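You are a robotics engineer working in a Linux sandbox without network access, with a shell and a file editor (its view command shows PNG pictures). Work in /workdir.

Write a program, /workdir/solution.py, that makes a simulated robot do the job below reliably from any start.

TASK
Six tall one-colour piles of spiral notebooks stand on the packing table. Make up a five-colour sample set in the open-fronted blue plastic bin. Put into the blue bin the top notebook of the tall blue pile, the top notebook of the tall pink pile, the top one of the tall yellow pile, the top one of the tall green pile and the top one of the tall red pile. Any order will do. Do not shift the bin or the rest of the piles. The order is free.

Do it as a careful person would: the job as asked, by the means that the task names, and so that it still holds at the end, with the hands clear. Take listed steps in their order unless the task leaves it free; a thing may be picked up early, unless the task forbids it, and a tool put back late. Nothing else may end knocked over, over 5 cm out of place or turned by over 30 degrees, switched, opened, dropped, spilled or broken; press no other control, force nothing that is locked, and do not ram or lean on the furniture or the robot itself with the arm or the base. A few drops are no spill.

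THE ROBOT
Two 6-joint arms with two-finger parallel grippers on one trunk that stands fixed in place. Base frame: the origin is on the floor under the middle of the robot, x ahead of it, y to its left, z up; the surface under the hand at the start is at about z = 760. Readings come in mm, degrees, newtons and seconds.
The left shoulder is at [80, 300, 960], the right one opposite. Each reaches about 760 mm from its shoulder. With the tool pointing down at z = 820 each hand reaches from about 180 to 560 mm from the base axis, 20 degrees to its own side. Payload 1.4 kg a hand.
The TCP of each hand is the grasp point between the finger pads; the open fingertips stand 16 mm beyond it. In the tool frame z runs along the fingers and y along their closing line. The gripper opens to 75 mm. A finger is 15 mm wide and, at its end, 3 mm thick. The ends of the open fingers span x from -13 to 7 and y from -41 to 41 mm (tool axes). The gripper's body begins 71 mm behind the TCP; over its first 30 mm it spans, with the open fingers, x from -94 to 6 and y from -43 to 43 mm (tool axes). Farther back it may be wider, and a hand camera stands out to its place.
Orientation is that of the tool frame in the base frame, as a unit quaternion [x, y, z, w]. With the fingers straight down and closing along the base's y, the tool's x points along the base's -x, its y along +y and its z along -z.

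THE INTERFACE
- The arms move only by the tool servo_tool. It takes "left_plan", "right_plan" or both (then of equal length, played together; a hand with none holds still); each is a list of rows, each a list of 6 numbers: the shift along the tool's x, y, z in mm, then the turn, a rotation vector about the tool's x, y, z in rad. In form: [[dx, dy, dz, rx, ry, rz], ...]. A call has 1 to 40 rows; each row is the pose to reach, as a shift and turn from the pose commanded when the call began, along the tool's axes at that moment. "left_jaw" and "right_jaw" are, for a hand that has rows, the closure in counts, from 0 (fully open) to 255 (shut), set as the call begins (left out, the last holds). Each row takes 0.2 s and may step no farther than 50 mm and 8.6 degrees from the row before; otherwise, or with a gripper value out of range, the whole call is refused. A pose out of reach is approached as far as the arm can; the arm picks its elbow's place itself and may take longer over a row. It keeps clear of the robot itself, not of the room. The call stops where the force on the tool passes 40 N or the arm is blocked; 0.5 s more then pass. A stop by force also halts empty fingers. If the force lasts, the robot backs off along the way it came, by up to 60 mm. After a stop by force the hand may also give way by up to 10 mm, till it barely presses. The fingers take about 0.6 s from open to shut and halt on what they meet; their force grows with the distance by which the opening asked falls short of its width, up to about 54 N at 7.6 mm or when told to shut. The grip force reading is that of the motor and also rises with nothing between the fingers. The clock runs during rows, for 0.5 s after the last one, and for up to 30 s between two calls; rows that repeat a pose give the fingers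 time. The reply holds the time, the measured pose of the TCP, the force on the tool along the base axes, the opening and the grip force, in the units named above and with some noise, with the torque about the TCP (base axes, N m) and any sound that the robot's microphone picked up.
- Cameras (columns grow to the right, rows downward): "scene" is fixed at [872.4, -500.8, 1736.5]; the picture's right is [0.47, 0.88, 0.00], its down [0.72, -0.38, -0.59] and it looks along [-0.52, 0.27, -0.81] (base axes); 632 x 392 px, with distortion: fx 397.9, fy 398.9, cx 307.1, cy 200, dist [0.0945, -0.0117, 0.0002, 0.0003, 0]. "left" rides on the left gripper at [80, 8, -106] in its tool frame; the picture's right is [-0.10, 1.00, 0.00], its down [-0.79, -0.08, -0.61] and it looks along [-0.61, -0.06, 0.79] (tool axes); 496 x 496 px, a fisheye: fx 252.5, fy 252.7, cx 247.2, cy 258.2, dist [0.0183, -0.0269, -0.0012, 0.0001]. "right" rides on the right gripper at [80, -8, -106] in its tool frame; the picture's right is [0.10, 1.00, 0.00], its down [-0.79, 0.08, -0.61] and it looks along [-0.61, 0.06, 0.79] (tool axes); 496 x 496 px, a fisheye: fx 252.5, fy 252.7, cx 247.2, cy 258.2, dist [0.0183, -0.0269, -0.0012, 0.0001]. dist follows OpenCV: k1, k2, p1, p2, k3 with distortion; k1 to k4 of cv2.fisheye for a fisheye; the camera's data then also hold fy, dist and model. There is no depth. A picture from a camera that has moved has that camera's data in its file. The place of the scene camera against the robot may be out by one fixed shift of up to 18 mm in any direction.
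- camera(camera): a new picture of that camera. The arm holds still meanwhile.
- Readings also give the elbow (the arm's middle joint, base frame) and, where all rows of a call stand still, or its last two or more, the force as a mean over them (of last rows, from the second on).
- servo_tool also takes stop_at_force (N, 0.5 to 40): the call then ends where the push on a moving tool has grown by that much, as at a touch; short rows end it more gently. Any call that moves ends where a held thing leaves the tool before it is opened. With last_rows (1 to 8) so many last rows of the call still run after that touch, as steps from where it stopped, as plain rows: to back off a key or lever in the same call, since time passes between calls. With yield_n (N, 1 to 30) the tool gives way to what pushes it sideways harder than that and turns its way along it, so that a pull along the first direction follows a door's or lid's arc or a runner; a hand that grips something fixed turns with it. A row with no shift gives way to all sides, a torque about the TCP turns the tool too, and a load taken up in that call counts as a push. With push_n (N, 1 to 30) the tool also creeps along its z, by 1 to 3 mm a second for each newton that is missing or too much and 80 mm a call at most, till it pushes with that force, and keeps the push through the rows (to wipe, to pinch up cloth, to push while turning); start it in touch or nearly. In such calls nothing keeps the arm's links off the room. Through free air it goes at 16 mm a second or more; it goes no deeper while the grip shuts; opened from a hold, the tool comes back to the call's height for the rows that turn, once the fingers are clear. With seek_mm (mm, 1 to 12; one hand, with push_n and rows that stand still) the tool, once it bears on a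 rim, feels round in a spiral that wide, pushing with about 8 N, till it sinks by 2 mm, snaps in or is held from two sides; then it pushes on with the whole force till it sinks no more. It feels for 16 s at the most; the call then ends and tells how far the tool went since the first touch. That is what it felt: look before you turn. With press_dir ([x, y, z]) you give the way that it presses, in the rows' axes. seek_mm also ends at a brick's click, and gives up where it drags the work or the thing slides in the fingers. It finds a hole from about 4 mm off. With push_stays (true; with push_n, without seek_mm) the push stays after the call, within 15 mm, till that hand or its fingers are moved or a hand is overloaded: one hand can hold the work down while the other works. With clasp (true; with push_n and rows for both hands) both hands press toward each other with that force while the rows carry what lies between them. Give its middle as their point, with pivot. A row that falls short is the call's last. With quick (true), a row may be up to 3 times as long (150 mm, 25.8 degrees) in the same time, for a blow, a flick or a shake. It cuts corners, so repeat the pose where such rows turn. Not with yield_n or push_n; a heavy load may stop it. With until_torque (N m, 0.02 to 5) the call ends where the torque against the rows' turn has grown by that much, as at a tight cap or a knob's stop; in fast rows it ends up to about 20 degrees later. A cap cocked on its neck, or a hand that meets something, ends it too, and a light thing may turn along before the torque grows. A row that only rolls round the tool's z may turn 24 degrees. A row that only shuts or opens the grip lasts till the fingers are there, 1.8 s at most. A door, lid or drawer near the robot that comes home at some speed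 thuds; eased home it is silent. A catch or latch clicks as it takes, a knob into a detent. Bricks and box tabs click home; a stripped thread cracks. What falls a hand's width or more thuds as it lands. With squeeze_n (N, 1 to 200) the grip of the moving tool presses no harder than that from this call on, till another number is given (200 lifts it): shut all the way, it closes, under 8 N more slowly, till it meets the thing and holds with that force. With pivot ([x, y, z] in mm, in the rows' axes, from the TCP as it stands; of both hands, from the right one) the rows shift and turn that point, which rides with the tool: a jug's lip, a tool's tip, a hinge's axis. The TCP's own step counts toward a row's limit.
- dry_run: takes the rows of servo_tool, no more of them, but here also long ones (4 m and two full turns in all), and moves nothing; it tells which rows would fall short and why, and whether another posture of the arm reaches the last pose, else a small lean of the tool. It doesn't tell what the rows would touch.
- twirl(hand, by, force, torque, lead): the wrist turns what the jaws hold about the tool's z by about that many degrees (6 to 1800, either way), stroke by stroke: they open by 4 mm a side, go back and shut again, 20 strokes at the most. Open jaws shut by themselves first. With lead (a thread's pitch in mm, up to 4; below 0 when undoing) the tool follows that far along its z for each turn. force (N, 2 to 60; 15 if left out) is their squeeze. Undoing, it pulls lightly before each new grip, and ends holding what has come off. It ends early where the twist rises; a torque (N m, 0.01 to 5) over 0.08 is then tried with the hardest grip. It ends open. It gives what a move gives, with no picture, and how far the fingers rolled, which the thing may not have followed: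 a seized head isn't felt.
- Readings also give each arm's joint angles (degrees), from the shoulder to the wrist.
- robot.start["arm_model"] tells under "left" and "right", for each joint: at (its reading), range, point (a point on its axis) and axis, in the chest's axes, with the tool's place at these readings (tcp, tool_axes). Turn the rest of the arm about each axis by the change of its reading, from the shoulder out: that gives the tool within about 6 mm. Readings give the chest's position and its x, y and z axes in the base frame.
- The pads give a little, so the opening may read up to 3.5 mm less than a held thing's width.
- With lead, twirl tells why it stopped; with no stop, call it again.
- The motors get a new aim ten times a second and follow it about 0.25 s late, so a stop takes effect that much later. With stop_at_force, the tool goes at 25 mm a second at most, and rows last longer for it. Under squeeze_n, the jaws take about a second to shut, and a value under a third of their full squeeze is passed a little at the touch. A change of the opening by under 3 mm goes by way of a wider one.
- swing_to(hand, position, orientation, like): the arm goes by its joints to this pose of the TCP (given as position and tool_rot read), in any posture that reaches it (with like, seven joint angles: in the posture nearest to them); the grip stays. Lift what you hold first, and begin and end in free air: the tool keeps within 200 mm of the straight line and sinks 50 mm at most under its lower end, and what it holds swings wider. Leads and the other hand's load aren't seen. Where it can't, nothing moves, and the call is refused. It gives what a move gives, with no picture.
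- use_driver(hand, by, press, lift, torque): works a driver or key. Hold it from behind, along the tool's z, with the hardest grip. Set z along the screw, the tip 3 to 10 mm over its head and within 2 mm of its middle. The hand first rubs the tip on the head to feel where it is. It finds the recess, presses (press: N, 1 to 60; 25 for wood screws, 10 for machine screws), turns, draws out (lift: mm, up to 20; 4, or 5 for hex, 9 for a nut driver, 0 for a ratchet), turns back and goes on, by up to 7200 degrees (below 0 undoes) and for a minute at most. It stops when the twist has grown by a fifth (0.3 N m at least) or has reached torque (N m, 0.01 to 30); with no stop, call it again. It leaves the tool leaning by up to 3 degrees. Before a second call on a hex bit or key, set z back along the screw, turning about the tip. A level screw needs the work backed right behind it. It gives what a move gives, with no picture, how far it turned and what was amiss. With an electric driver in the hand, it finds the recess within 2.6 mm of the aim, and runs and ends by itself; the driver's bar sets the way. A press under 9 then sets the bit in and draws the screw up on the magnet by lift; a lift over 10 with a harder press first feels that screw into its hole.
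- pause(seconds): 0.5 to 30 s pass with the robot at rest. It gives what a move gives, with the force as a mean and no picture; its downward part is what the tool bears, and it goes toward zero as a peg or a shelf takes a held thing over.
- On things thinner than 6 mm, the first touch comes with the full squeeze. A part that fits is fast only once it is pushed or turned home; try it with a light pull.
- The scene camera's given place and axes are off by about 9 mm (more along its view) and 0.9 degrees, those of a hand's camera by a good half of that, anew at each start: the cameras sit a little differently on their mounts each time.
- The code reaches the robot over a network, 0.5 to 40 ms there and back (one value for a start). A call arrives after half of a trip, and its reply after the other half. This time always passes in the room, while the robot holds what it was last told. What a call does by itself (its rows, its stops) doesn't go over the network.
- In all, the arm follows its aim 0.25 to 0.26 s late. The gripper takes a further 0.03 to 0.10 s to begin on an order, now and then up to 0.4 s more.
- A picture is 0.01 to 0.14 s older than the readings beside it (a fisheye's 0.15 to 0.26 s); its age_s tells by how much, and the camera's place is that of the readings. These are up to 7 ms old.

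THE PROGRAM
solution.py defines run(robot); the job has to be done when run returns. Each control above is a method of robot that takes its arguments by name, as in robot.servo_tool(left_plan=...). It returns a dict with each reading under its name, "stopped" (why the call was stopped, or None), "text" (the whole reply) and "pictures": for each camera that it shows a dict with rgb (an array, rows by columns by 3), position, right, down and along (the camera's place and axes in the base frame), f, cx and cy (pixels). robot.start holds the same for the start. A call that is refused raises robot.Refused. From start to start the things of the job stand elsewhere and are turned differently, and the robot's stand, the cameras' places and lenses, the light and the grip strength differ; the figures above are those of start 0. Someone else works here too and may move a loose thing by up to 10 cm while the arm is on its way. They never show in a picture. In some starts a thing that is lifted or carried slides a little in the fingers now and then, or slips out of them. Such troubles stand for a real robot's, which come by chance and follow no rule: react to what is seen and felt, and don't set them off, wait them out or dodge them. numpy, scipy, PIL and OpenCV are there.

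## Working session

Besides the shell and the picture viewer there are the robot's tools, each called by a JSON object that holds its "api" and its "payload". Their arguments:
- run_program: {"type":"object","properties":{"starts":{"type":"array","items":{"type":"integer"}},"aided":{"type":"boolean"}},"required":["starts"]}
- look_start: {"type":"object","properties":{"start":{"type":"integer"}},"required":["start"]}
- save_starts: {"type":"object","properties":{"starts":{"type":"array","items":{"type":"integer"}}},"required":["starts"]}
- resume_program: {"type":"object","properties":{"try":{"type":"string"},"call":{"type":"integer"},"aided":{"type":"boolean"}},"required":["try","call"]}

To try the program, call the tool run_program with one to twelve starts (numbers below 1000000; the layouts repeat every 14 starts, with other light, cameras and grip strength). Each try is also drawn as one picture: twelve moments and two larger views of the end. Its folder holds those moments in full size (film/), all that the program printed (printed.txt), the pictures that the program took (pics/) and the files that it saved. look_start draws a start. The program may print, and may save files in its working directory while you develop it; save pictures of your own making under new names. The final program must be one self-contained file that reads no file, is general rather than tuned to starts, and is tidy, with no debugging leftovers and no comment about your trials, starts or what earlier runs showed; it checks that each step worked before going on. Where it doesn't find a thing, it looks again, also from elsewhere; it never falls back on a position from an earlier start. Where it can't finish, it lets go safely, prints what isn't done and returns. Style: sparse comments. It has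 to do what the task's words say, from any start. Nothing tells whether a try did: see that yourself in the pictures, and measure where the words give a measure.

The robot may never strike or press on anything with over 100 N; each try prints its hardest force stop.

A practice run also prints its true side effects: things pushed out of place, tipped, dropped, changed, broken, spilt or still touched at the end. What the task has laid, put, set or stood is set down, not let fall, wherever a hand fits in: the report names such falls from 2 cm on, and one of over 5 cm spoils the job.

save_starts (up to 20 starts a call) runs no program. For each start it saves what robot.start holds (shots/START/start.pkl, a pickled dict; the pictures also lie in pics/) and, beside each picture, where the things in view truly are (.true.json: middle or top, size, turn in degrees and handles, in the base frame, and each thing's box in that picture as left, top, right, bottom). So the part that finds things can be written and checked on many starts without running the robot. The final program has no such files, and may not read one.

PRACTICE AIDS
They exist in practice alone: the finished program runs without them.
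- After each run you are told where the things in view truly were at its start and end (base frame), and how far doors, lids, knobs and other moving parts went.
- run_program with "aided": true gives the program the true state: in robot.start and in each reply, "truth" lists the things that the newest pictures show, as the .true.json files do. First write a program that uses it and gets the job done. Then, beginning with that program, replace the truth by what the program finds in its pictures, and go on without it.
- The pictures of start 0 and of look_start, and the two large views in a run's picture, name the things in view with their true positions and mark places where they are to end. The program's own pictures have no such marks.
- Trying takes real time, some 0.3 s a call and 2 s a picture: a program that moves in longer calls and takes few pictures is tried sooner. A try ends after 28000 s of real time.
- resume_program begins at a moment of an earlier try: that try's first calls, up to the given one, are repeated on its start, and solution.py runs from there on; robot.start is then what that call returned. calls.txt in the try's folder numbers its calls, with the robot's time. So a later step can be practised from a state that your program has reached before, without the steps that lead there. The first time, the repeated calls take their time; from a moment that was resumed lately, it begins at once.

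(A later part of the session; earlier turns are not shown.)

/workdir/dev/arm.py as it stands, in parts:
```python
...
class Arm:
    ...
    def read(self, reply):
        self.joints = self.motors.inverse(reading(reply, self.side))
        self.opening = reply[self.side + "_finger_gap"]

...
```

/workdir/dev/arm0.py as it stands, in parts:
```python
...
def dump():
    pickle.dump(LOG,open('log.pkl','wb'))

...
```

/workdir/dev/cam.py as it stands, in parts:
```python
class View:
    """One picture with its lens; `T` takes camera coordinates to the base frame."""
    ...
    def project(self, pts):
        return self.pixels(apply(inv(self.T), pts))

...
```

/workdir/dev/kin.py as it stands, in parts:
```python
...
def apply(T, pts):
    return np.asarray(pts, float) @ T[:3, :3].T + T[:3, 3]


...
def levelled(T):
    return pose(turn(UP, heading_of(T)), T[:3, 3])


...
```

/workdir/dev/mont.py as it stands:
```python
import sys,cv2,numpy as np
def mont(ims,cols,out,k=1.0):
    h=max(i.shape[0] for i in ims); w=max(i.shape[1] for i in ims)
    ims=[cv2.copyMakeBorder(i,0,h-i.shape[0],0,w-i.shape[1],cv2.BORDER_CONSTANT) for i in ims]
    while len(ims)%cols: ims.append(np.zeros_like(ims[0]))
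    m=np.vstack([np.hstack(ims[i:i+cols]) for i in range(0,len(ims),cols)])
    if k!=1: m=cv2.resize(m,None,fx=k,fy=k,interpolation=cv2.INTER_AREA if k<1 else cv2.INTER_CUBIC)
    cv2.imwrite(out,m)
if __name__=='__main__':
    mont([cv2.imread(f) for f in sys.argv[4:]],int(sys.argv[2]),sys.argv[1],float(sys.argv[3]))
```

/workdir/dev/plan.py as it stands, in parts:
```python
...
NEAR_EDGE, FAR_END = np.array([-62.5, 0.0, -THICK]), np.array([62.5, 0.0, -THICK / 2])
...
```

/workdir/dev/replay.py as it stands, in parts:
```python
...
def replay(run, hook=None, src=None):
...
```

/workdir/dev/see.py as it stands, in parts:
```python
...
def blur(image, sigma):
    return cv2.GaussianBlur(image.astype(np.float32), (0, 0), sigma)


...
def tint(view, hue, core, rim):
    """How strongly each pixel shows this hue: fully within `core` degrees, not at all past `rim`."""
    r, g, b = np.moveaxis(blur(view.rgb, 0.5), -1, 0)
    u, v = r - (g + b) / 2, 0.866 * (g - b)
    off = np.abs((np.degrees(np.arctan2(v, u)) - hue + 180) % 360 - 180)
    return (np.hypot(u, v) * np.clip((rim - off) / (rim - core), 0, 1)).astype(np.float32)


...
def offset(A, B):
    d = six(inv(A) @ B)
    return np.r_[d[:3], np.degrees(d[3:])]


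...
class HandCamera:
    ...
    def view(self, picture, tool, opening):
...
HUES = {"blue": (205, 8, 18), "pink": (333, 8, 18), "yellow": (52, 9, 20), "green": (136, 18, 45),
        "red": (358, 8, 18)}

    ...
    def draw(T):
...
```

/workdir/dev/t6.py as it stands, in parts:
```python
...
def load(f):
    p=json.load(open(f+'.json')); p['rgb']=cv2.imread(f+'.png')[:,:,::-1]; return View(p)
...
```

{"api": "run_program", "payload": {"starts": [2,5,6,8,9,10,12,13], "aided": true}}

```text
start 2: the program ran to its end; ended at 270 s after 198 calls; force stops 0; side effects: none; picture: runs/010_start2/film.png
truly, at the start (base frame, mm): spiral notebook middle [417.0, -594.0, 906.0], turned 45.0 degrees; parts bin middle [492.0, -18.0, 822.0], turned -145.0 degrees; spiral notebook middle [494.0, -525.0, 906.0], turned 45.0 degrees; spiral notebook middle [570.0, -441.0, 896.0], turned 45.0 degrees; spiral notebook middle [736.0, -281.0, 924.0], turned 45.0 degrees; spiral notebook middle [654.0, -355.0, 916.0], turned 45.0 degrees; far ear of the mailer box flap middle [158.0, -652.0, 826.0], turned to 0.0 degrees (shut 95.0, open 0.0); mailer box flap middle [238.0, -725.0, 826.0], turned to 0.1 degrees (shut 100.0, open 0.0); wrapped exercise book pack middle [187.0, -798.0, 854.0], turned -113.0 degrees; exercise book middle [163.0, -810.0, 832.0], turned -115.0 degrees; near ear of the mailer box flap middle [325.0, -790.0, 826.0], turned to 0.0 degrees (shut 95.0, open 0.0); mailer box lid middle [138.0, -847.0, 826.0], turned to -0.0 degrees (shut 0.0, open 170.0); mailer box middle [140.0, -844.0, 792.0], turned 50.0 degrees; notebook cover middle [420.0, -591.0, 910.0], turned to -0.0 degrees (shut 0.0, open 185.0); spiral notebook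 middle [432.0, -618.0, 895.0], turned 55.0 degrees; stiff spiral notebook middle [435.0, -616.0, 878.0], turned 55.0 degrees
truly, at the end (base frame, mm): parts bin middle [492.0, -19.0, 822.0], turned -145.0 degrees; spiral notebook middle [535.0, -45.0, 788.0], turned 40.0 degrees; spiral notebook middle [528.0, -43.0, 809.0], turned 49.0 degrees; spiral notebook middle [527.0, -47.0, 798.0], turned 39.0 degrees; notebook cover middle [434.0, -614.0, 900.0], turned to -0.0 degrees (shut 0.0, open 185.0); notebook cover middle [441.0, -608.0, 891.0], turned to -0.0 degrees (shut 0.0, open 185.0); spiral notebook middle [431.0, -618.0, 896.0], turned 55.0 degrees; spiral notebook middle [443.0, -604.0, 887.0], turned -123.0 degrees; notebook cover middle [516.0, -536.0, 900.0], turned to -0.0 degrees (shut 0.0, open 185.0); spiral notebook middle [513.0, -540.0, 896.0], turned 50.0 degrees; notebook cover middle [518.0, -530.0, 891.0], turned to -0.0 degrees (shut 0.0, open 185.0); stiff spiral notebook middle [434.0, -616.0, 878.0], turned 55.0 degrees; stiff spiral notebook middle [446.0, -603.0, 870.0], turned -124.0 degrees; spiral notebook middle [521.0, -526.0, 888.0], turned -130.0 degrees; stiff spiral notebook middle [514.0, -539.0, 878.0], turned 51.0 degrees; stiff spiral notebook middle [438.0, -616.0, 861.0], turned 55.0 degrees
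truly, parts that move: far ear of the mailer box flap turns from 95 (shut) to 0 (open) degrees: 0 at the start, 0 to 0 on the way, 0 at the end; mailer box flap turns from 100 (shut) to 0 (open) degrees: 0.1 at the start, 0.1 to 0.1 on the way, 0.1 at the end; near ear of the mailer box flap turns from 95 (shut) to 0 (open) degrees: 0 at the start, 0 to 0 on the way, 0 at the end; mailer box lid turns from 0 (shut) to 170 (open) degrees: -0 at the start, -0 to -0 on the way, -0 at the end; notebook cover turns from 0 (shut) to 185 (open) degrees: -0 at the start, -0 to -0 on the way, -0 at the end; notebook cover turns from 0 (shut) to 185 (open) degrees: -0 at the start, -0 to -0 on the way, -0 at the end; notebook cover turns from 0 (shut) to 185 (open) degrees: -0 at the start, -0 to -0 on the way, -0 at the end; notebook cover turns from 0 (shut) to 185 (open) degrees: -0 at the start, -0 to -0 on the way, -0 at the end

start 5: the program ran to its end; ended at 255 s after 186 calls; force stops 0; side effects: none; picture: runs/010_start5/film.png
truly, at the start (base frame, mm): spiral notebook middle [765.0, -25.0, 906.0], turned 90.0 degrees; parts bin middle [434.0, 160.0, 822.0], turned -89.0 degrees; spiral notebook middle [770.0, 78.0, 906.0], turned 90.0 degrees; spiral notebook middle [765.0, 192.0, 896.0], turned 90.0 degrees; spiral notebook middle [769.0, 422.0, 924.0], turned 90.0 degrees; spiral notebook middle [764.0, 312.0, 916.0], turned 90.0 degrees; far ear of the mailer box flap middle [622.0, -249.0, 826.0], turned to 0.0 degrees (shut 95.0, open 0.0); mailer box flap middle [731.0, -245.0, 826.0], turned to 0.1 degrees (shut 100.0, open 0.0); exercise book middle [738.0, -357.0, 832.0], turned -70.0 degrees; wrapped exercise book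 pack middle [746.0, -332.0, 854.0], turned -68.0 degrees; notebook cover middle [764.0, 317.0, 919.0], turned to -0.0 degrees (shut 0.0, open 185.0); mailer box lid middle [746.0, -401.0, 826.0], turned to -0.0 degrees (shut 0.0, open 170.0); mailer box middle [746.0, -398.0, 792.0], turned 95.0 degrees; notebook cover middle [765.0, 196.0, 900.0], turned to -0.0 degrees (shut 0.0, open 185.0); notebook cover middle [782.0, 323.0, 900.0], turned to -0.0 degrees (shut 0.0, open 185.0); spiral notebook middle [782.0, 328.0, 896.0], turned -90.0 degrees
truly, at the end (base frame, mm): parts bin middle [434.0, 160.0, 822.0], turned -89.0 degrees; spiral notebook middle [477.0, 176.0, 779.0], turned 85.0 degrees; spiral notebook middle [477.0, 170.0, 789.0], turned 85.0 degrees; spiral notebook middle [477.0, 178.0, 809.0], turned 86.0 degrees; notebook cover middle [478.0, 184.0, 812.0], turned to -0.0 degrees (shut 0.0, open 185.0); notebook cover middle [480.0, 187.0, 801.0], turned to -0.0 degrees (shut 0.0, open 185.0); notebook cover middle [477.0, 175.0, 793.0], turned to -0.0 degrees (shut 0.0, open 185.0); far ear of the mailer box flap middle [622.0, -249.0, 826.0], turned to 0.0 degrees (shut 95.0, open 0.0)
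truly, parts that move: far ear of the mailer box flap turns from 95 (shut) to 0 (open) degrees: 0 at the start, 0 to 0 on the way, 0 at the end; mailer box flap turns from 100 (shut) to 0 (open) degrees: 0.1 at the start, 0.1 to 0.1 on the way, 0.1 at the end; notebook cover turns from 0 (shut) to 185 (open) degrees: -0 at the start, -0 to -0 on the way, -0 at the end; mailer box lid turns from 0 (shut) to 170 (open) degrees: -0 at the start, -0 to -0 on the way, -0 at the end; notebook cover turns from 0 (shut) to 185 (open) degrees: -0 at the start, -0 to -0 on the way, -0 at the end; notebook cover turns from 0 (shut) to 185 (open) degrees: -0 at the start, -0 to -0 on the way, -0 at the end; notebook cover turns from 0 (shut) to 185 (open) degrees: -0 at the start, -0 to -0 on the way, -0 at the end; notebook cover turns from 0 (shut) to 185 (open) degrees: -0 at the start, -0 to -0 on the way, -0 at the end

start 6: the program ran to its end; ended at 275 s after 185 calls; force stops 0; side effects: none; picture: runs/010_start6/film.png
truly, at the start (base frame, mm): spiral notebook middle [715.0, -75.0, 906.0], turned 90.0 degrees; parts bin middle [418.0, 184.0, 822.0], turned -33.0 degrees; spiral notebook middle [720.0, 28.0, 906.0], turned 90.0 degrees; spiral notebook middle [715.0, 142.0, 896.0], turned 90.0 degrees; spiral notebook middle [719.0, 372.0, 924.0], turned 90.0 degrees; spiral notebook middle [714.0, 262.0, 916.0], turned 90.0 degrees; far ear of the mailer box flap middle [572.0, -299.0, 826.0], turned to 0.0 degrees (shut 95.0, open 0.0); mailer box flap middle [681.0, -295.0, 826.0], turned to 0.1 degrees (shut 100.0, open 0.0); wrapped exercise book pack middle [696.0, -382.0, 854.0], turned -68.0 degrees; exercise book middle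 [688.0, -407.0, 832.0], turned -70.0 degrees; notebook cover middle [714.0, 267.0, 919.0], turned to -0.0 degrees (shut 0.0, open 185.0); notebook cover middle [719.0, 376.0, 928.0], turned to -0.0 degrees (shut 0.0, open 185.0); spiral notebook middle [732.0, 278.0, 896.0], turned -90.0 degrees; stiff spiral notebook middle [733.0, 277.0, 878.0], turned -88.0 degrees; stiff spiral notebook middle [736.0, 277.0, 861.0], turned -90.0 degrees; stiff spiral notebook middle [735.0, 261.0, 887.0], turned 91.0 degrees
truly, at the end (base frame, mm): spiral notebook middle [427.0, 227.0, 769.0], turned 144.0 degrees; parts bin middle [418.0, 184.0, 822.0], turned -33.0 degrees; spiral notebook middle [427.0, 232.0, 780.0], turned 140.0 degrees; spiral notebook middle [436.0, 226.0, 791.0], turned 142.0 degrees; spiral notebook middle [435.0, 225.0, 811.0], turned 147.0 degrees; spiral notebook middle [425.0, 235.0, 799.0], turned 144.0 degrees; notebook cover middle [421.0, 238.0, 802.0], turned to -0.0 degrees (shut 0.0, open 185.0); notebook cover middle [430.0, 228.0, 814.0], turned to -0.0 degrees (shut 0.0, open 185.0); notebook cover middle [432.0, 229.0, 794.0], turned to -0.0 degrees (shut 0.0, open 185.0); notebook cover middle [423.0, 235.0, 784.0], turned to -0.0 degrees (shut 0.0, open 185.0); far ear of the mailer box flap middle [572.0, -299.0, 826.0], turned to 0.0 degrees (shut 95.0, open 0.0); notebook cover middle [423.0, 230.0, 773.0], turned to -0.0 degrees (shut 0.0, open 185.0); wrapped exercise book pack middle [696.0, -382.0, 854.0], turned -68.0 degrees; exercise book middle [688.0, -407.0, 832.0], turned -70.0 degrees; mailer box lid middle [696.0, -451.0, 826.0], turned to -0.0 degrees (shut 0.0, open 170.0); notebook cover middle [744.0, 373.0,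 918.0], turned to -0.0 degrees (shut 0.0, open 185.0)
truly, parts that move: far ear of the mailer box flap turns from 95 (shut) to 0 (open) degrees: 0 at the start, 0 to 0 on the way, 0 at the end; mailer box flap turns from 100 (shut) to 0 (open) degrees: 0.1 at the start, 0.1 to 0.1 on the way, 0.1 at the end; notebook cover turns from 0 (shut) to 185 (open) degrees: -0 at the start, -0 to -0 on the way, -0 at the end; notebook cover turns from 0 (shut) to 185 (open) degrees: -0 at the start, -0 to -0 on the way, -0 at the end; mailer box lid turns from 0 (shut) to 170 (open) degrees: -0 at the start, -0 to -0 on the way, -0 at the end; notebook cover turns from 0 (shut) to 185 (open) degrees: -0 at the start, -0 to -0 on the way, -0 at the end; notebook cover turns from 0 (shut) to 185 (open) degrees: -0 at the start, -0 to -0 on the way, -0 at the end; near ear of the mailer box flap turns from 95 (shut) to 0 (open) degrees: 0 at the start, 0 to 0 on the way, 0 at the end

start 8: the program ran to its end; ended at 284 s after 195 calls; force stops 0; side effects: none; picture: runs/010_start8/film.png
truly, at the start (base frame, mm): spiral notebook middle [715.0, -75.0, 906.0], turned 90.0 degrees; parts bin middle [390.0, 99.0, 822.0], turned -45.0 degrees; spiral notebook middle [720.0, 28.0, 906.0], turned 90.0 degrees; spiral notebook middle [715.0, 142.0, 896.0], turned 90.0 degrees; spiral notebook middle [719.0, 372.0, 924.0], turned 90.0 degrees; spiral notebook middle [714.0, 262.0, 916.0], turned 90.0 degrees; far ear of the mailer box flap middle [572.0, -299.0, 826.0], turned to 0.0 degrees (shut 95.0, open 0.0); mailer box flap middle [681.0, -295.0, 826.0], turned to 0.1 degrees (shut 100.0, open 0.0); wrapped exercise book pack middle [696.0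, -382.0, 854.0], turned -68.0 degrees; exercise book middle [688.0, -407.0, 832.0], turned -70.0 degrees; notebook cover middle [714.0, 267.0, 919.0], turned to -0.0 degrees (shut 0.0, open 185.0); notebook cover middle [719.0, 376.0, 928.0], turned to -0.0 degrees (shut 0.0, open 185.0); spiral notebook middle [732.0, 278.0, 896.0], turned -90.0 degrees; notebook cover middle [732.0, 273.0, 900.0], turned to -0.0 degrees (shut 0.0, open 185.0); stiff spiral notebook middle [733.0, 277.0, 878.0], turned -88.0 degrees; stiff spiral notebook middle [736.0, 277.0, 861.0], turned -90.0 degrees
truly, at the end (base frame, mm): parts bin middle [390.0, 99.0, 822.0], turned -45.0 degrees; spiral notebook middle [427.0, 132.0, 792.0], turned 134.0 degrees; spiral notebook middle [420.0, 139.0, 811.0], turned 134.0 degrees; far ear of the mailer box flap middle [572.0, -299.0, 826.0], turned to 0.0 degrees (shut 95.0, open 0.0); notebook cover middle [406.0, 151.0, 802.0], turned to -0.0 degrees (shut 0.0, open 185.0); notebook cover middle [416.0, 143.0, 814.0], turned to -0.0 degrees (shut 0.0, open 185.0); notebook cover middle [407.0, 149.0, 784.0], turned to -0.0 degrees (shut 0.0, open 185.0); notebook cover middle [406.0, 144.0, 773.0], turned to -0.0 degrees (shut 0.0, open 185.0); wrapped exercise book pack middle [696.0, -382.0, 854.0], turned -68.0 degrees; exercise book middle [688.0, -407.0, 832.0], turned -70.0 degrees; mailer box lid middle [696.0, -451.0, 826.0], turned to -0.0 degrees (shut 0.0, open 170.0); notebook cover middle [744.0, 373.0, 918.0], turned to -0.0 degrees (shut 0.0, open 185.0); notebook cover middle [744.0, 380.0, 909.0], turned to -0.0 degrees (shut 0.0, open 185.0); spiral notebook middle [744.0, 385.0, 905.0], turned -94.0 degrees; binding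 coil middle [689.0, 658.0, 886.0], turned -176.0 degrees; spiral notebook middle [743.0, 368.0, 913.0], turned 86.0 degrees
truly, parts that move: far ear of the mailer box flap turns from 95 (shut) to 0 (open) degrees: 0 at the start, 0 to 0 on the way, 0 at the end; mailer box flap turns from 100 (shut) to 0 (open) degrees: 0.1 at the start, 0.1 to 0.1 on the way, 0.1 at the end; notebook cover turns from 0 (shut) to 185 (open) degrees: -0 at the start, -0 to -0 on the way, -0 at the end; notebook cover turns from 0 (shut) to 185 (open) degrees: -0 at the start, -0 to -0 on the way, -0 at the end; notebook cover turns from 0 (shut) to 185 (open) degrees: -0 at the start, -0 to -0 on the way, -0 at the end; mailer box lid turns from 0 (shut) to 170 (open) degrees: -0 at the start, -0 to -0 on the way, -0 at the end; notebook cover turns from 0 (shut) to 185 (open) degrees: -0 at the start, -0 to -0 on the way, -0 at the end; notebook cover turns from 0 (shut) to 185 (open) degrees: -0 at the start, -0 to -0 on the way, -0 at the end

start 9: the program ran to its end; ended at 291 s after 196 calls; force stops 0; side effects: none; picture: runs/010_start9/film.png
truly, at the start (base frame, mm): spiral notebook middle [715.0, -125.0, 906.0], turned 90.0 degrees; parts bin middle [392.0, 56.0, 822.0], turned 175.0 degrees; spiral notebook middle [720.0, -22.0, 906.0], turned 90.0 degrees; spiral notebook middle [715.0, 92.0, 896.0], turned 90.0 degrees; spiral notebook middle [719.0, 322.0, 924.0], turned 90.0 degrees; spiral notebook middle [714.0, 212.0, 916.0], turned 90.0 degrees; far ear of the mailer box flap middle [572.0, -349.0, 826.0], turned to 0.0 degrees (shut 95.0, open 0.0); mailer box flap middle [681.0, -345.0, 826.0], turned to 0.1 degrees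 (shut 100.0, open 0.0); notebook cover middle [719.0, 326.0, 928.0], turned to -0.0 degrees (shut 0.0, open 185.0); wrapped exercise book pack middle [696.0, -432.0, 854.0], turned -68.0 degrees; notebook cover middle [714.0, 217.0, 919.0], turned to -0.0 degrees (shut 0.0, open 185.0); exercise book middle [688.0, -457.0, 832.0], turned -70.0 degrees; spiral notebook middle [732.0, 228.0, 896.0], turned -90.0 degrees; stiff spiral notebook middle [733.0, 227.0, 878.0], turned -88.0 degrees; notebook cover middle [732.0, 223.0, 900.0], turned to -0.0 degrees (shut 0.0, open 185.0); stiff spiral notebook middle [743.0, 320.0, 896.0], turned 88.0 degrees
truly, at the end (base frame, mm): parts bin middle [392.0, 56.0, 822.0], turned 175.0 degrees; spiral notebook middle [385.0, 99.0, 779.0], turned 168.0 degrees; spiral notebook middle [376.0, 100.0, 789.0], turned 168.0 degrees; spiral notebook middle [380.0, 6.0, 802.0], turned -6.0 degrees; spiral notebook middle [378.0, 12.0, 793.0], turned 7.0 degrees; far ear of the mailer box flap middle [572.0, -349.0, 826.0], turned to 0.0 degrees (shut 95.0, open 0.0); binding coil middle [689.0, 608.0, 886.0], turned -176.0 degrees; wrapped exercise book pack middle [696.0, -432.0, 854.0], turned -68.0 degrees; exercise book middle [688.0, -457.0, 832.0], turned -70.0 degrees; binding coil middle [704.0, 609.0, 886.0], turned -176.0 degrees; mailer box lid middle [696.0, -501.0, 826.0], turned to -0.0 degrees (shut 0.0, open 170.0); mailer box flap middle [681.0, -345.0, 826.0], turned to 0.1 degrees (shut 100.0, open 0.0); notebook cover middle [771.0, 453.0, 944.0], turned to -0.0 degrees (shut 0.0, open 185.0); ream of copy paper middle [699.0, 617.0, 842.0], turned 93.0 degrees; spiral notebook middle [771.0, 448.0, 940.0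], turned 84.0 degrees; notebook cover middle [370.0, 101.0, 792.0], turned to -0.0 degrees (shut 0.0, open 185.0)
truly, parts that move: far ear of the mailer box flap turns from 95 (shut) to 0 (open) degrees: 0 at the start, 0 to 0 on the way, 0 at the end; mailer box flap turns from 100 (shut) to 0 (open) degrees: 0.1 at the start, 0.1 to 0.1 on the way, 0.1 at the end; notebook cover turns from 0 (shut) to 185 (open) degrees: -0 at the start, -0 to -0 on the way, -0 at the end; notebook cover turns from 0 (shut) to 185 (open) degrees: -0 at the start, -0 to -0 on the way, -0 at the end; notebook cover turns from 0 (shut) to 185 (open) degrees: -0 at the start, -0 to -0 on the way, -0 at the end; notebook cover turns from 0 (shut) to 185 (open) degrees: -0 at the start, -0 to -0 on the way, -0 at the end; mailer box lid turns from 0 (shut) to 170 (open) degrees: -0 at the start, -0 to -0 on the way, -0 at the end; notebook cover turns from 0 (shut) to 185 (open) degrees: -0 at the start, -0 to -0 on the way, -0 at the end

start 10: the program ran to its end; ended at 29 s after 11 calls; force stops 0; side effects: none; picture: runs/010_start10/film.png
truly, at the start (base frame, mm): spiral notebook middle [417.0, -523.0, 906.0], turned 45.0 degrees; parts bin middle [344.0, -140.0, 822.0], turned 109.0 degrees; spiral notebook middle [494.0, -454.0, 906.0], turned 45.0 degrees; spiral notebook middle [570.0, -370.0, 896.0], turned 45.0 degrees; spiral notebook middle [736.0, -210.0, 924.0], turned 45.0 degrees; spiral notebook middle [654.0, -284.0, 916.0], turned 45.0 degrees; far ear of the mailer box flap middle [158.0, -581.0, 826.0], turned to 0.0 degrees (shut 95.0, open 0.0); mailer box flap middle [238.0, -655.0, 826.0], turned to 0.1 degrees (shut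 100.0, open 0.0); wrapped exercise book pack middle [187.0, -727.0, 854.0], turned -113.0 degrees; exercise book middle [163.0, -739.0, 832.0], turned -115.0 degrees; mailer box lid middle [138.0, -776.0, 826.0], turned to -0.0 degrees (shut 0.0, open 170.0); near ear of the mailer box flap middle [325.0, -719.0, 826.0], turned to 0.0 degrees (shut 95.0, open 0.0); mailer box middle [140.0, -774.0, 792.0], turned 50.0 degrees; notebook cover middle [420.0, -520.0, 910.0], turned to -0.0 degrees (shut 0.0, open 185.0); spiral notebook middle [432.0, -547.0, 895.0], turned 55.0 degrees; stiff spiral notebook middle [435.0, -545.0, 878.0], turned 55.0 degrees
truly, at the end (base frame, mm): spiral notebook middle [417.0, -523.0, 906.0], turned 45.0 degrees; parts bin middle [344.0, -140.0, 822.0], turned 109.0 degrees; spiral notebook middle [494.0, -454.0, 906.0], turned 45.0 degrees; spiral notebook middle [570.0, -370.0, 896.0], turned 45.0 degrees; spiral notebook middle [736.0, -210.0, 924.0], turned 45.0 degrees; spiral notebook middle [654.0, -284.0, 916.0], turned 45.0 degrees; notebook cover middle [420.0, -520.0, 910.0], turned to -0.0 degrees (shut 0.0, open 185.0); notebook cover middle [434.0, -543.0, 900.0], turned to -0.0 degrees (shut 0.0, open 185.0); spiral notebook middle [432.0, -547.0, 895.0], turned 55.0 degrees; notebook cover middle [441.0, -537.0, 891.0], turned to -0.0 degrees (shut 0.0, open 185.0); spiral notebook middle [444.0, -533.0, 887.0], turned -123.0 degrees; notebook cover middle [497.0, -450.0, 910.0], turned to -0.0 degrees (shut 0.0, open 185.0); stiff spiral notebook middle [435.0, -545.0, 878.0], turned 55.0 degrees; stiff spiral notebook middle [446.0, -532.0, 870.0], turned -124.0 degrees; spiral notebook middle [513.0, -468.0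, 896.0], turned 50.0 degrees; stiff spiral notebook middle [438.0, -545.0, 861.0], turned 55.0 degrees
truly, parts that move: far ear of the mailer box flap turns from 95 (shut) to 0 (open) degrees: 0 at the start, 0 to 0 on the way, 0 at the end; mailer box flap turns from 100 (shut) to 0 (open) degrees: 0.1 at the start, 0.1 to 0.1 on the way, 0.1 at the end; mailer box lid turns from 0 (shut) to 170 (open) degrees: -0 at the start, -0 to -0 on the way, -0 at the end; near ear of the mailer box flap turns from 95 (shut) to 0 (open) degrees: 0 at the start, 0 to 0 on the way, 0 at the end; notebook cover turns from 0 (shut) to 185 (open) degrees: -0 at the start, -0 to -0 on the way, -0 at the end; notebook cover turns from 0 (shut) to 185 (open) degrees: -0 at the start, -0 to -0 on the way, -0 at the end; notebook cover turns from 0 (shut) to 185 (open) degrees: -0 at the start, -0 to -0 on the way, -0 at the end; notebook cover turns from 0 (shut) to 185 (open) degrees: -0 at the start, -0 to -0 on the way, -0 at the end
Setback('the notebook is not where it seemed to be')

start 12: the program ran to its end; ended at 289 s after 182 calls; force stops 0; side effects: none; picture: runs/010_start12/film.png
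truly, at the start (base frame, mm): spiral notebook middle [715.0, -175.0, 906.0], turned 90.0 degrees; parts bin middle [374.0, -140.0, 822.0], turned -173.0 degrees; spiral notebook middle [720.0, -72.0, 906.0], turned 90.0 degrees; spiral notebook middle [715.0, 42.0, 896.0], turned 90.0 degrees; spiral notebook middle [719.0, 272.0, 924.0], turned 90.0 degrees; spiral notebook middle [714.0, 162.0, 916.0], turned 90.0 degrees; far ear of the mailer box flap middle [572.0, -399.0, 826.0], turned to 0.0 degrees (shut 95.0, open 0.0); mailer box flap middle [681.0, -395.0, 826.0], turned to 0.1 degrees (shut 100.0, open 0.0); notebook cover middle [715.0, -170.0, 910.0], turned to -0.0 degrees (shut 0.0, open 185.0); wrapped exercise book pack middle [696.0, -482.0, 854.0], turned -68.0 degrees; spiral notebook middle [742.0, -181.0, 895.0], turned 100.0 degrees; stiff spiral notebook middle [743.0, -178.0, 878.0], turned 100.0 degrees; notebook cover middle [741.0, -177.0, 900.0], turned to -0.0 degrees (shut 0.0, open 185.0); stiff spiral notebook middle [745.0, -176.0, 861.0], turned 100.0 degrees; notebook cover middle [741.0, -168.0, 891.0], turned to -0.0 degrees (shut 0.0, open 185.0); exercise book middle [688.0, -507.0, 832.0], turned -70.0 degrees
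truly, at the end (base frame, mm): parts bin middle [374.0, -140.0, 822.0], turned -173.0 degrees; spiral notebook middle [359.0, -96.0, 780.0], turned -176.0 degrees; spiral notebook middle [350.0, -97.0, 790.0], turned -175.0 degrees; spiral notebook middle [381.0, -189.0, 801.0], turned 5.0 degrees; spiral notebook middle [362.0, -187.0, 791.0], turned 17.0 degrees; far ear of the mailer box flap middle [572.0, -399.0, 826.0], turned to 0.0 degrees (shut 95.0, open 0.0); notebook cover middle [386.0, -190.0, 805.0], turned to -0.0 degrees (shut 0.0, open 185.0); notebook cover middle [366.0, -187.0, 795.0], turned to -0.0 degrees (shut 0.0, open 185.0); wrapped exercise book pack middle [696.0, -482.0, 854.0], turned -68.0 degrees; exercise book middle [688.0, -507.0, 832.0], turned -70.0 degrees; mailer box flap middle [681.0, -395.0, 826.0], turned to 0.1 degrees (shut 100.0, open 0.0); ream of copy paper middle [699.0, 567.0, 842.0], turned 93.0 degrees; mailer box lid middle [696.0, -551.0, 826.0], turned to -0.0 degrees (shut 0.0, open 170.0); copy paper box middle [699.0, 567.0, 844.0], turned 93.0 degrees; notebook cover middle [771.0, 403.0, 944.0], turned to -0.0 degrees (shut 0.0, open 185.0); notebook cover middle [345.0, -98.0, 793.0], turned to -0.0 degrees (shut 0.0, open 185.0)
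truly, parts that move: far ear of the mailer box flap turns from 95 (shut) to 0 (open) degrees: 0 at the start, 0 to 0 on the way, 0 at the end; mailer box flap turns from 100 (shut) to 0 (open) degrees: 0.1 at the start, 0.1 to 0.1 on the way, 0.1 at the end; notebook cover turns from 0 (shut) to 185 (open) degrees: -0 at the start, -0 to -0 on the way, -0 at the end; notebook cover turns from 0 (shut) to 185 (open) degrees: -0 at the start, -0 to -0 on the way, -0 at the end; notebook cover turns from 0 (shut) to 185 (open) degrees: -0 at the start, -0 to -0 on the way, -0 at the end; mailer box lid turns from 0 (shut) to 170 (open) degrees: -0 at the start, -0 to -0 on the way, -0 at the end; notebook cover turns from 0 (shut) to 185 (open) degrees: -0 at the start, -0 to -0 on the way, -0 at the end; notebook cover turns from 0 (shut) to 185 (open) degrees: -0 at the start, -0 to -0 on the way, -0 at the end

start 13: the program ran to its end; ended at 82 s after 50 calls; force stops 0; side effects: none; picture: runs/010_start13/film.png
truly, at the start (base frame, mm): spiral notebook middle [488.0, -594.0, 906.0], turned 45.0 degrees; parts bin middle [530.0, -47.0, 822.0], turned -133.0 degrees; spiral notebook middle [564.0, -525.0, 906.0], turned 45.0 degrees; spiral notebook middle [641.0, -441.0, 896.0], turned 45.0 degrees; spiral notebook middle [806.0, -281.0, 924.0], turned 45.0 degrees; spiral notebook middle [725.0, -355.0, 916.0], turned 45.0 degrees; far ear of the mailer box flap middle [228.0, -652.0, 826.0], turned to 0.0 degrees (shut 95.0, open 0.0); mailer box flap middle [309.0, -725.0, 826.0], turned to 0.1 degrees (shut 100.0, open 0.0); wrapped exercise book pack middle [257.0, -798.0, 854.0], turned -113.0 degrees; exercise book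 middle [234.0, -810.0, 832.0], turned -115.0 degrees; mailer box lid middle [209.0, -847.0, 826.0], turned to -0.0 degrees (shut 0.0, open 170.0); mailer box middle [211.0, -844.0, 792.0], turned 50.0 degrees; notebook cover middle [491.0, -591.0, 910.0], turned to -0.0 degrees (shut 0.0, open 185.0); spiral notebook middle [502.0, -618.0, 895.0], turned 55.0 degrees; stiff spiral notebook middle [505.0, -616.0, 878.0], turned 55.0 degrees; notebook cover middle [505.0, -614.0, 900.0], turned to -0.0 degrees (shut 0.0, open 185.0)
truly, at the end (base frame, mm): parts bin middle [530.0, -47.0, 822.0], turned -133.0 degrees; spiral notebook middle [564.0, -525.0, 906.0], turned 45.0 degrees; spiral notebook middle [641.0, -441.0, 896.0], turned 45.0 degrees; spiral notebook middle [806.0, -281.0, 924.0], turned 45.0 degrees; spiral notebook middle [725.0, -355.0, 916.0], turned 45.0 degrees; notebook cover middle [568.0, -521.0, 910.0], turned to -0.0 degrees (shut 0.0, open 185.0); spiral notebook middle [592.0, -525.0, 887.0], turned -130.0 degrees; notebook cover middle [589.0, -529.0, 891.0], turned to -0.0 degrees (shut 0.0, open 185.0); notebook cover middle [587.0, -536.0, 900.0], turned to -0.0 degrees (shut 0.0, open 185.0); stiff spiral notebook middle [595.0, -526.0, 870.0], turned -131.0 degrees; spiral notebook middle [584.0, -539.0, 896.0], turned 50.0 degrees; stiff spiral notebook middle [585.0, -539.0, 878.0], turned 51.0 degrees; stiff spiral notebook middle [598.0, -527.0, 852.0], turned -130.0 degrees; stiff spiral notebook middle [586.0, -538.0, 861.0], turned 48.0 degrees; stiff spiral notebook middle [600.0, -527.0, 835.0], turned -132.0 degrees; stiff spiral notebook middle [590.0, -541.0, 843.0], turned 48.0 degrees
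truly, parts that move: far ear of the mailer box flap turns from 95 (shut) to 0 (open) degrees: 0 at the start, 0 to 0 on the way, 0 at the end; mailer box flap turns from 100 (shut) to 0 (open) degrees: 0.1 at the start, 0.1 to 0.1 on the way, 0.1 at the end; mailer box lid turns from 0 (shut) to 170 (open) degrees: -0 at the start, -0 to -0 on the way, -0 at the end; notebook cover turns from 0 (shut) to 185 (open) degrees: -0 at the start, -0 to -0 on the way, -0 at the end; notebook cover turns from 0 (shut) to 185 (open) degrees: -0 at the start, -0 to -0 on the way, -0 at the end; notebook cover turns from 0 (shut) to 185 (open) degrees: -0 at the start, -0 to -0 on the way, -0 at the end; notebook cover turns from 0 (shut) to 185 (open) degrees: -0 at the start, -0 to -0 on the way, -0 at the end; notebook cover turns from 0 (shut) to 185 (open) degrees: -0 at the start, -0 to -0 on the way, -0 at the end
Setback('lost sight of the notebook')
```

```bash
cd /workdir && grep -vE "^ +(File|\~|raise|try|job|arm|\^)" runs/010_start10/notes.txt | cut -c1-140; echo; grep -vE "^ +(File|\~|raise|try|job|arm|\^)" runs/010_start13/notes.txt | tail -9 | cut -c1-140; ls runs/010_start10/pics | grep png; ls runs/010_start13/pics | grep png | tail -6; grep -h '!!' runs/010_*/notes.txt | cut -c1-160; grep -h wall runs/010_*/notes.txt
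```

```text
choose right (-1, 25, 0) 3.77
  true bin ([344.0, -140.0, 822.0], 109.0)
bin 0.89 [31.  17.5  6.8  1.3 -1.2  0.9]
   bias [ 0.1  1.4 -0.1 -2.8 -0.6  0.7] [ 0.   0.   0.7  0.1  0.  -0. ]
choose right (-1, 25, 0) 3.77
above blue right (-1, 25, 0) 0.00 [0. 0. 0. 0. 0. 0.]
Traceback (most recent call last):
<run_path>.Setback: the notebook is not where it seemed to be

wall 57.17 [30.370718240737915, 10.479326963424683] 8.35

choose right (-1, 25, 10) 6.65
above pink right (-1, 25, 10) 0.66 [  4.6  24.9 -22.5   8.7  17.7   5.5]
   bias [ 0.  -0.1  0.  -1.4 -0.8  2.3] [ 10.4  21.  -16.9   7.8  16.5   5.6] [ 587.  -508.9  895.1]
before 0.66 [ 29.9  42.8 -13.2   3.4  -5.3   6.1] [ 0.  -1.5 -3.4  1.3 -0.5 -0.8]
edge 0.43 [ 16.3  44.9  -2.2   2.3 -12.9  -6. ] [-2.   0.5  0.3  0.1  0.  -0.1]
Traceback (most recent call last):
<run_path>.Setback: lost sight of the notebook

wall 159.85 [102.86848449707031, 33.601778984069824] 15.15
000_left.png
000_right.png
000_scene.png
009_right.png
012_right.png
013_scene.png
014_left.png
015_right.png
051_right.png
053_right.png
059_right.png
060_scene.png
061_left.png
062_right.png
wall 57.17 [30.370718240737915, 10.479326963424683] 8.35
wall 530.04 [384.758421421051, 104.94506096839905] 33.73
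wall 159.85 [102.86848449707031, 33.601778984069824] 15.15
wall 521.68 [374.4332399368286, 105.44312191009521] 36.13
wall 497.40 [351.8351364135742, 106.42106938362122] 33.57
wall 522.71 [368.701744556427, 107.28287363052368] 37.77
wall 523.42 [368.47492384910583, 104.92580389976501] 43.76
wall 538.29 [387.0774919986725, 109.94362497329712] 33.50grep: warning: stray \ before ~
grep: warning: stray \ before ~
```

```bash
cd /workdir && python3 dev/mont.py tmp/a.png 3 1 runs/010_start10/pics/012_right.png runs/010_start10/pics/013_scene.png runs/010_start13/pics/051_right.png
```

```text
(no output)
```

View /workdir/tmp/a.png

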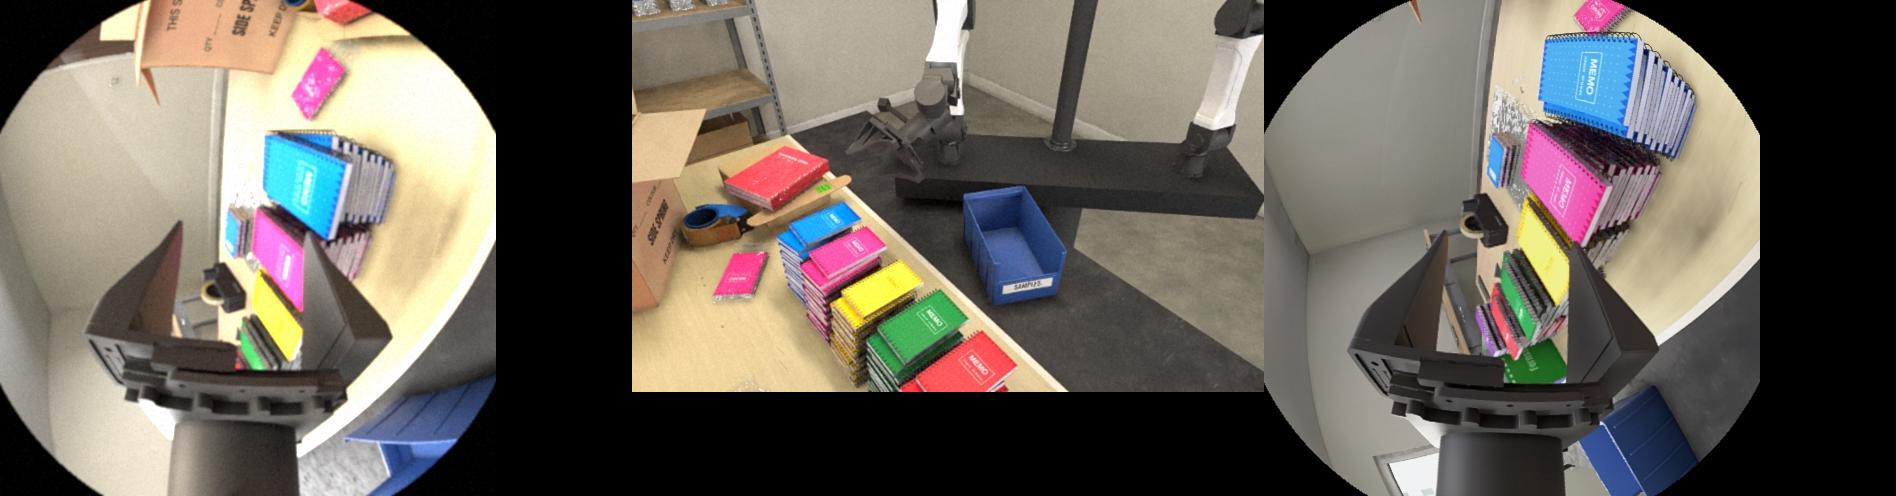

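```bash
cd /workdir/dev && cat > t22.py <<'EOF'
exec(open('kin.py').read()+open('cam.py').read()+open('see.py').read()+open('plan.py').read()+open('util.py').read())
import glob
def hues(rgb):
    r,g,b=np.moveaxis(blur(rgb,1.0),-1,0); u,v=r-(g+b)/2,0.866*(g-b); return np.degrees(np.arctan2(v,u))%360,np.hypot(u,v)
def line(rgb):
    h,c=hues(rgb); m=(c>70)&(c/(blur(rgb,1).max(-1)+10)>0.4); H=np.bincount(h[m].astype(int)%360,minlength=360).astype(float)
    H=np.convolve(np.r_[H[-5:],H,H[:5]],np.ones(5)/5,'same')[5:-5]
    return [int(i) for i in range(360) if H[i]>40 and H[i]==np.roll(H,8-i)[:17].max()]
for d in sorted(glob.glob('../runs/010_*')+glob.glob('../runs/009_*')+glob.glob('../runs/008_start1')):
    L=pickle.load(open(d+'/log.pkl','rb')); out={}
    for k,r in L[1:]:
        if k=='look':
            s=list(r['pictures'])[0]; out.setdefault(s,[]).extend(line(r['pictures'][s]['rgb']))
    out['scene']=line(L[0][1]['pictures']['scene']['rgb'])
    for s,P in out.items():
        P=np.array(P); P=np.where(P<20,P+360,P); t=''
        for a,b in ((20,80),(80,170),(170,213),(213,250),(250,300),(300,345),(345,380)):
            q=P[(P>=a)&(P<b)]; t+=' %3d-%3d'%(q.min(),q.max()) if len(q) else '    -   '
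        if len(P): print(d[-8:],s[:2],t)
EOF
python3 t22.py
```

```text
8_start1 ri   26- 52    -    204-212 213-224    -    336-342 346-363
8_start1 le   30- 52 126-140 205-212    -    299-299 300-344 358-362
8_start1 sc   26- 46 134-134 206-206    -       -    340-340 359-359
9_start0 ri   48- 50 138-147 209-212 213-232 282-283 326-335 353-358
9_start0 sc   49- 49 141-141 210-210 221-221 282-282 335-335 356-356
9_start7 le   23- 53 136-144 207-211 214-221 283-284 328-337 356-358
9_start7 sc   23- 45 138-138 206-206 221-221 294-294 337-337 358-358
_start10 ri   58- 58 117-143 182-193 222-223 289-289 304-326 356-378
_start10 sc   22- 58 130-130 200-200 222-222    -    337-337 358-358
_start10 le     -       -       -    224-224    -       -       -   
_start12 ri   48- 58 116-141 203-212 213-226    -    324-339 357-378
_start12 le   49- 58 117-146 200-210 222-233 279-282 319-332 353-376
_start12 sc   52- 52 137-137 206-206    -       -    332-332 356-356
_start13 ri   54- 61 119-136 201-210 222-223    -    320-329 354-377
_start13 sc   48- 48 144-144 178-207 222-222 282-282 327-327 355-355
_start13 le     -       -       -    224-224    -       -       -   
0_start2 ri   20- 53 122-148 204-212 213-225 280-283 325-337 350-357
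0_start2 sc   45- 45 140-140 207-207    -    296-296 340-340 358-358
0_start5 le   46- 53 133-141 207-212 213-221 283-284 330-338 351-360
0_start5 sc   50- 50 142-142 207-207    -    283-283 335-335 357-357
0_start6 ri   58- 58 119-140 202-207 220-221 283-283 318-333 356-379
0_start6 le   46- 59 118-150 198-207 215-222 280-284 315-335 351-357
0_start6 sc   52- 52 143-143 208-208 221-221 279-279 329-329 355-355
0_start8 ri   22- 62 120-140 202-212 213-218 277-278 320-330 356-358
0_start8 le   26- 53 128-146 207-207 218-220 290-291 335-343 355-361
0_start8 sc   47- 47    -    209-209    -       -    339-339 361-361
0_start9 ri   25- 58 116-138 200-209 218-220    -    330-344 345-362
0_start9 le   26- 58 129-147 204-212 218-220 294-295 334-337 354-361
0_start9 sc   26- 56 139-139 204-204    -    297-297 334-334 345-358
```

```bash
cd /workdir/dev && cat > collect.py <<'EOF'
import replay, pickle, sys, numpy as np
for run in sys.argv[1:]:
    out=[]
    def hook(G,r):
        depth=[0]
        def wrap(name):
            f=G[name]
            def g(view,c,guess,a,*b):
                depth[0]+=1; T,s=f(view,c,guess,a,*b); depth[0]-=1
                if depth[0]==0:
                    d=dict(view.__dict__); d['free']=d['free']>0.5; out.append(dict(run=run,i=r.i,call=name,view=d,colour=c,guess=guess,arg=a,T=T,score=s))
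                return T,s
            G[name]=g
        wrap('notebook_near'); wrap('fit_notebook')
    replay.replay(run,hook); pickle.dump(out,open('/workdir/tmp/fits_%s.pkl'%run,'wb'))
EOF
(python3 collect.py 010_start10 010_start13 010_start6 010_start12 009_start7 & python3 collect.py 010_start2 010_start8 010_start9 010_start5 ; wait) 2>&1 | tail -3
sed -i 's/^HUES = .*/HUES = {"blue": (196, 16, 26), "pink": (325, 17, 26), "yellow": (53, 9, 20), "green": (134, 18, 45),/; s/^        "red": (358, 8, 18)}/        "red": (5, 14, 22)}/' see.py
cat > t23.py <<'EOF'
import sys,glob
exec(open('kin.py').read()+open('cam.py').read()+open('see.py').read()+open('plan.py').read()+open('arm.py').read()+open('job.py').read()+open('util.py').read())
def mk(d):
    v=View.__new__(View); v.__dict__=dict(d); v.free=v.free.astype(np.float32); return v
if __name__=='__main__':
  for f in sorted(glob.glob('../tmp/fits_*.pkl'))[int(sys.argv[1])::2]:
    line=f[-12:-4]
    for o in pickle.load(open(f,'rb')):
        kind='L' if o['guess'][2,3]<850 else 'O' if o['arg']==250 else 'A' if o['call']=='notebook_near' else 'f'
        if kind in 'LO': continue
        T,s=globals()[o['call']](mk(o['view']),o['colour'],o['guess'],o['arg']); d=np.linalg.norm(apply(T,NEAR_EDGE)-apply(o['T'],NEAR_EDGE))
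        line+=(' |'+o['colour'][0] if kind=='A' else '')+' %2.0f'%(100*s)+('(%2.0f,%.0fmm)'%(100*o['score'],d) if d>1.5 or abs(s-o['score'])>0.04 else '')
    print(line)
EOF
(python3 t23.py 0 & python3 t23.py 1; wait)
```

```text
end Setback('the notebook is not where it seemed to be')
end Setback('lost sight of the notebook')
end AttributeError("'NoneType' object has no attribute 'lay'")
_start10 |b 71( 0,17mm)
_start13 |b 72(67,0mm) 84 76(72,2mm) 67(69,2mm) |p 74(66,13mm) 71(66,28mm) 48(43,7mm)
0_start5 |b 86 92 88(89,2mm) 85(84,3mm) |p 76 92 90 88 |y 87 92 91 90 |g 85 88 85 85 |r 85 91 89 88
0_start8 |b 83(79,1mm) 84(80,1mm) 79 78 |p 78(59,3mm) 90 91 88 |y 83 |y 83 91 89 87 |g 80 88 86 83 |r 78 90 88 87
9_start7 |b 80 87 81 80 |p 78 90 89 88 |y 84 92 91 90
_start12 |b 76 90 79(80,2mm) 78 |p 69 87 84(77,0mm) 82 |y 80 88 87 87 |g 85 82 75 72 |r 78 87 84 83
0_start2 |b 83(83,2mm) 81(81,3mm) 68(70,3mm) 60(64,2mm) |p 74 86 83 80 |y 82 87 80 76 |g 86 81 75 71 |r 82 87 82 80
0_start6 |b 80(73,1mm) 89 83 78 |p 73(64,2mm) 87(80,0mm) 88(83,0mm) 85(77,0mm) |y 65 82 83 83 |g 89 91 86 87 |r 74 90 85 85
0_start9 |b 82 91 88 85 |p 75 87 85 84 |y 71 84 85 85 |g 84 81 77 74 |r 75 82 81 78
```

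```bash
cd /workdir/dev && cat > t24.py <<'EOF'
__name__='x'; exec(open('t23.py').read())
def crop(v,T,Ts,k=2.5,w=90,tinted=None):
    im=big(v,k)
    if tinted: im=cv2.cvtColor(cv2.resize(np.clip(tint(v,*HUES[tinted])*1.3,0,255).astype(np.uint8),None,fx=k,fy=k),cv2.COLOR_GRAY2BGR)
    for t,c in Ts: draw(im,v,t,BOOK_E,c,k)
    u=np.clip(v.project(apply(T,[-10,0,0])),w,496-w); a=(np.r_[u-w,u+w]*k).astype(int); return im[a[1]:a[3],a[0]:a[2]]
def load(run): return [o for o in pickle.load(open('../tmp/fits_%s.pkl'%run,'rb')) if o['guess'][2,3]>850 and o['arg']!=250]
if len(sys.argv)>1:
  ims=[]; top=[]
  for a in sys.argv[1:]:
    run,k=a.split(':'); o=load(run)[int(k)]; v=mk(o['view']); T,s=globals()[o['call']](v,o['colour'],o['guess'],o['arg']); print(run,k,'%.2f'%s,offset(levelled(o['guess']),T))
    top.append(crop(v,T,[(T,(255,255,0))])); ims.append(crop(v,T,[],tinted=o['colour']))
  mont(top+ims,len(top),'../tmp/a.png')
EOF
python3 t24.py 010_start13:4 010_start10:0 010_start2:3 010_start6:8
```

```text
010_start13 4 0.74 [ 0.8  2.7  6.4 -2.2 -2.5 -5.5]
010_start10 0 0.71 [  1.2 -14.2   0.5  -2.5  -1.9   2.2]
010_start2 3 0.60 [-1.1  2.9 -1.9 -0.  -0.5 -0.1]
010_start6 8 0.65 [-20.9  25.8   7.6   2.7   0.6   2. ]
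```

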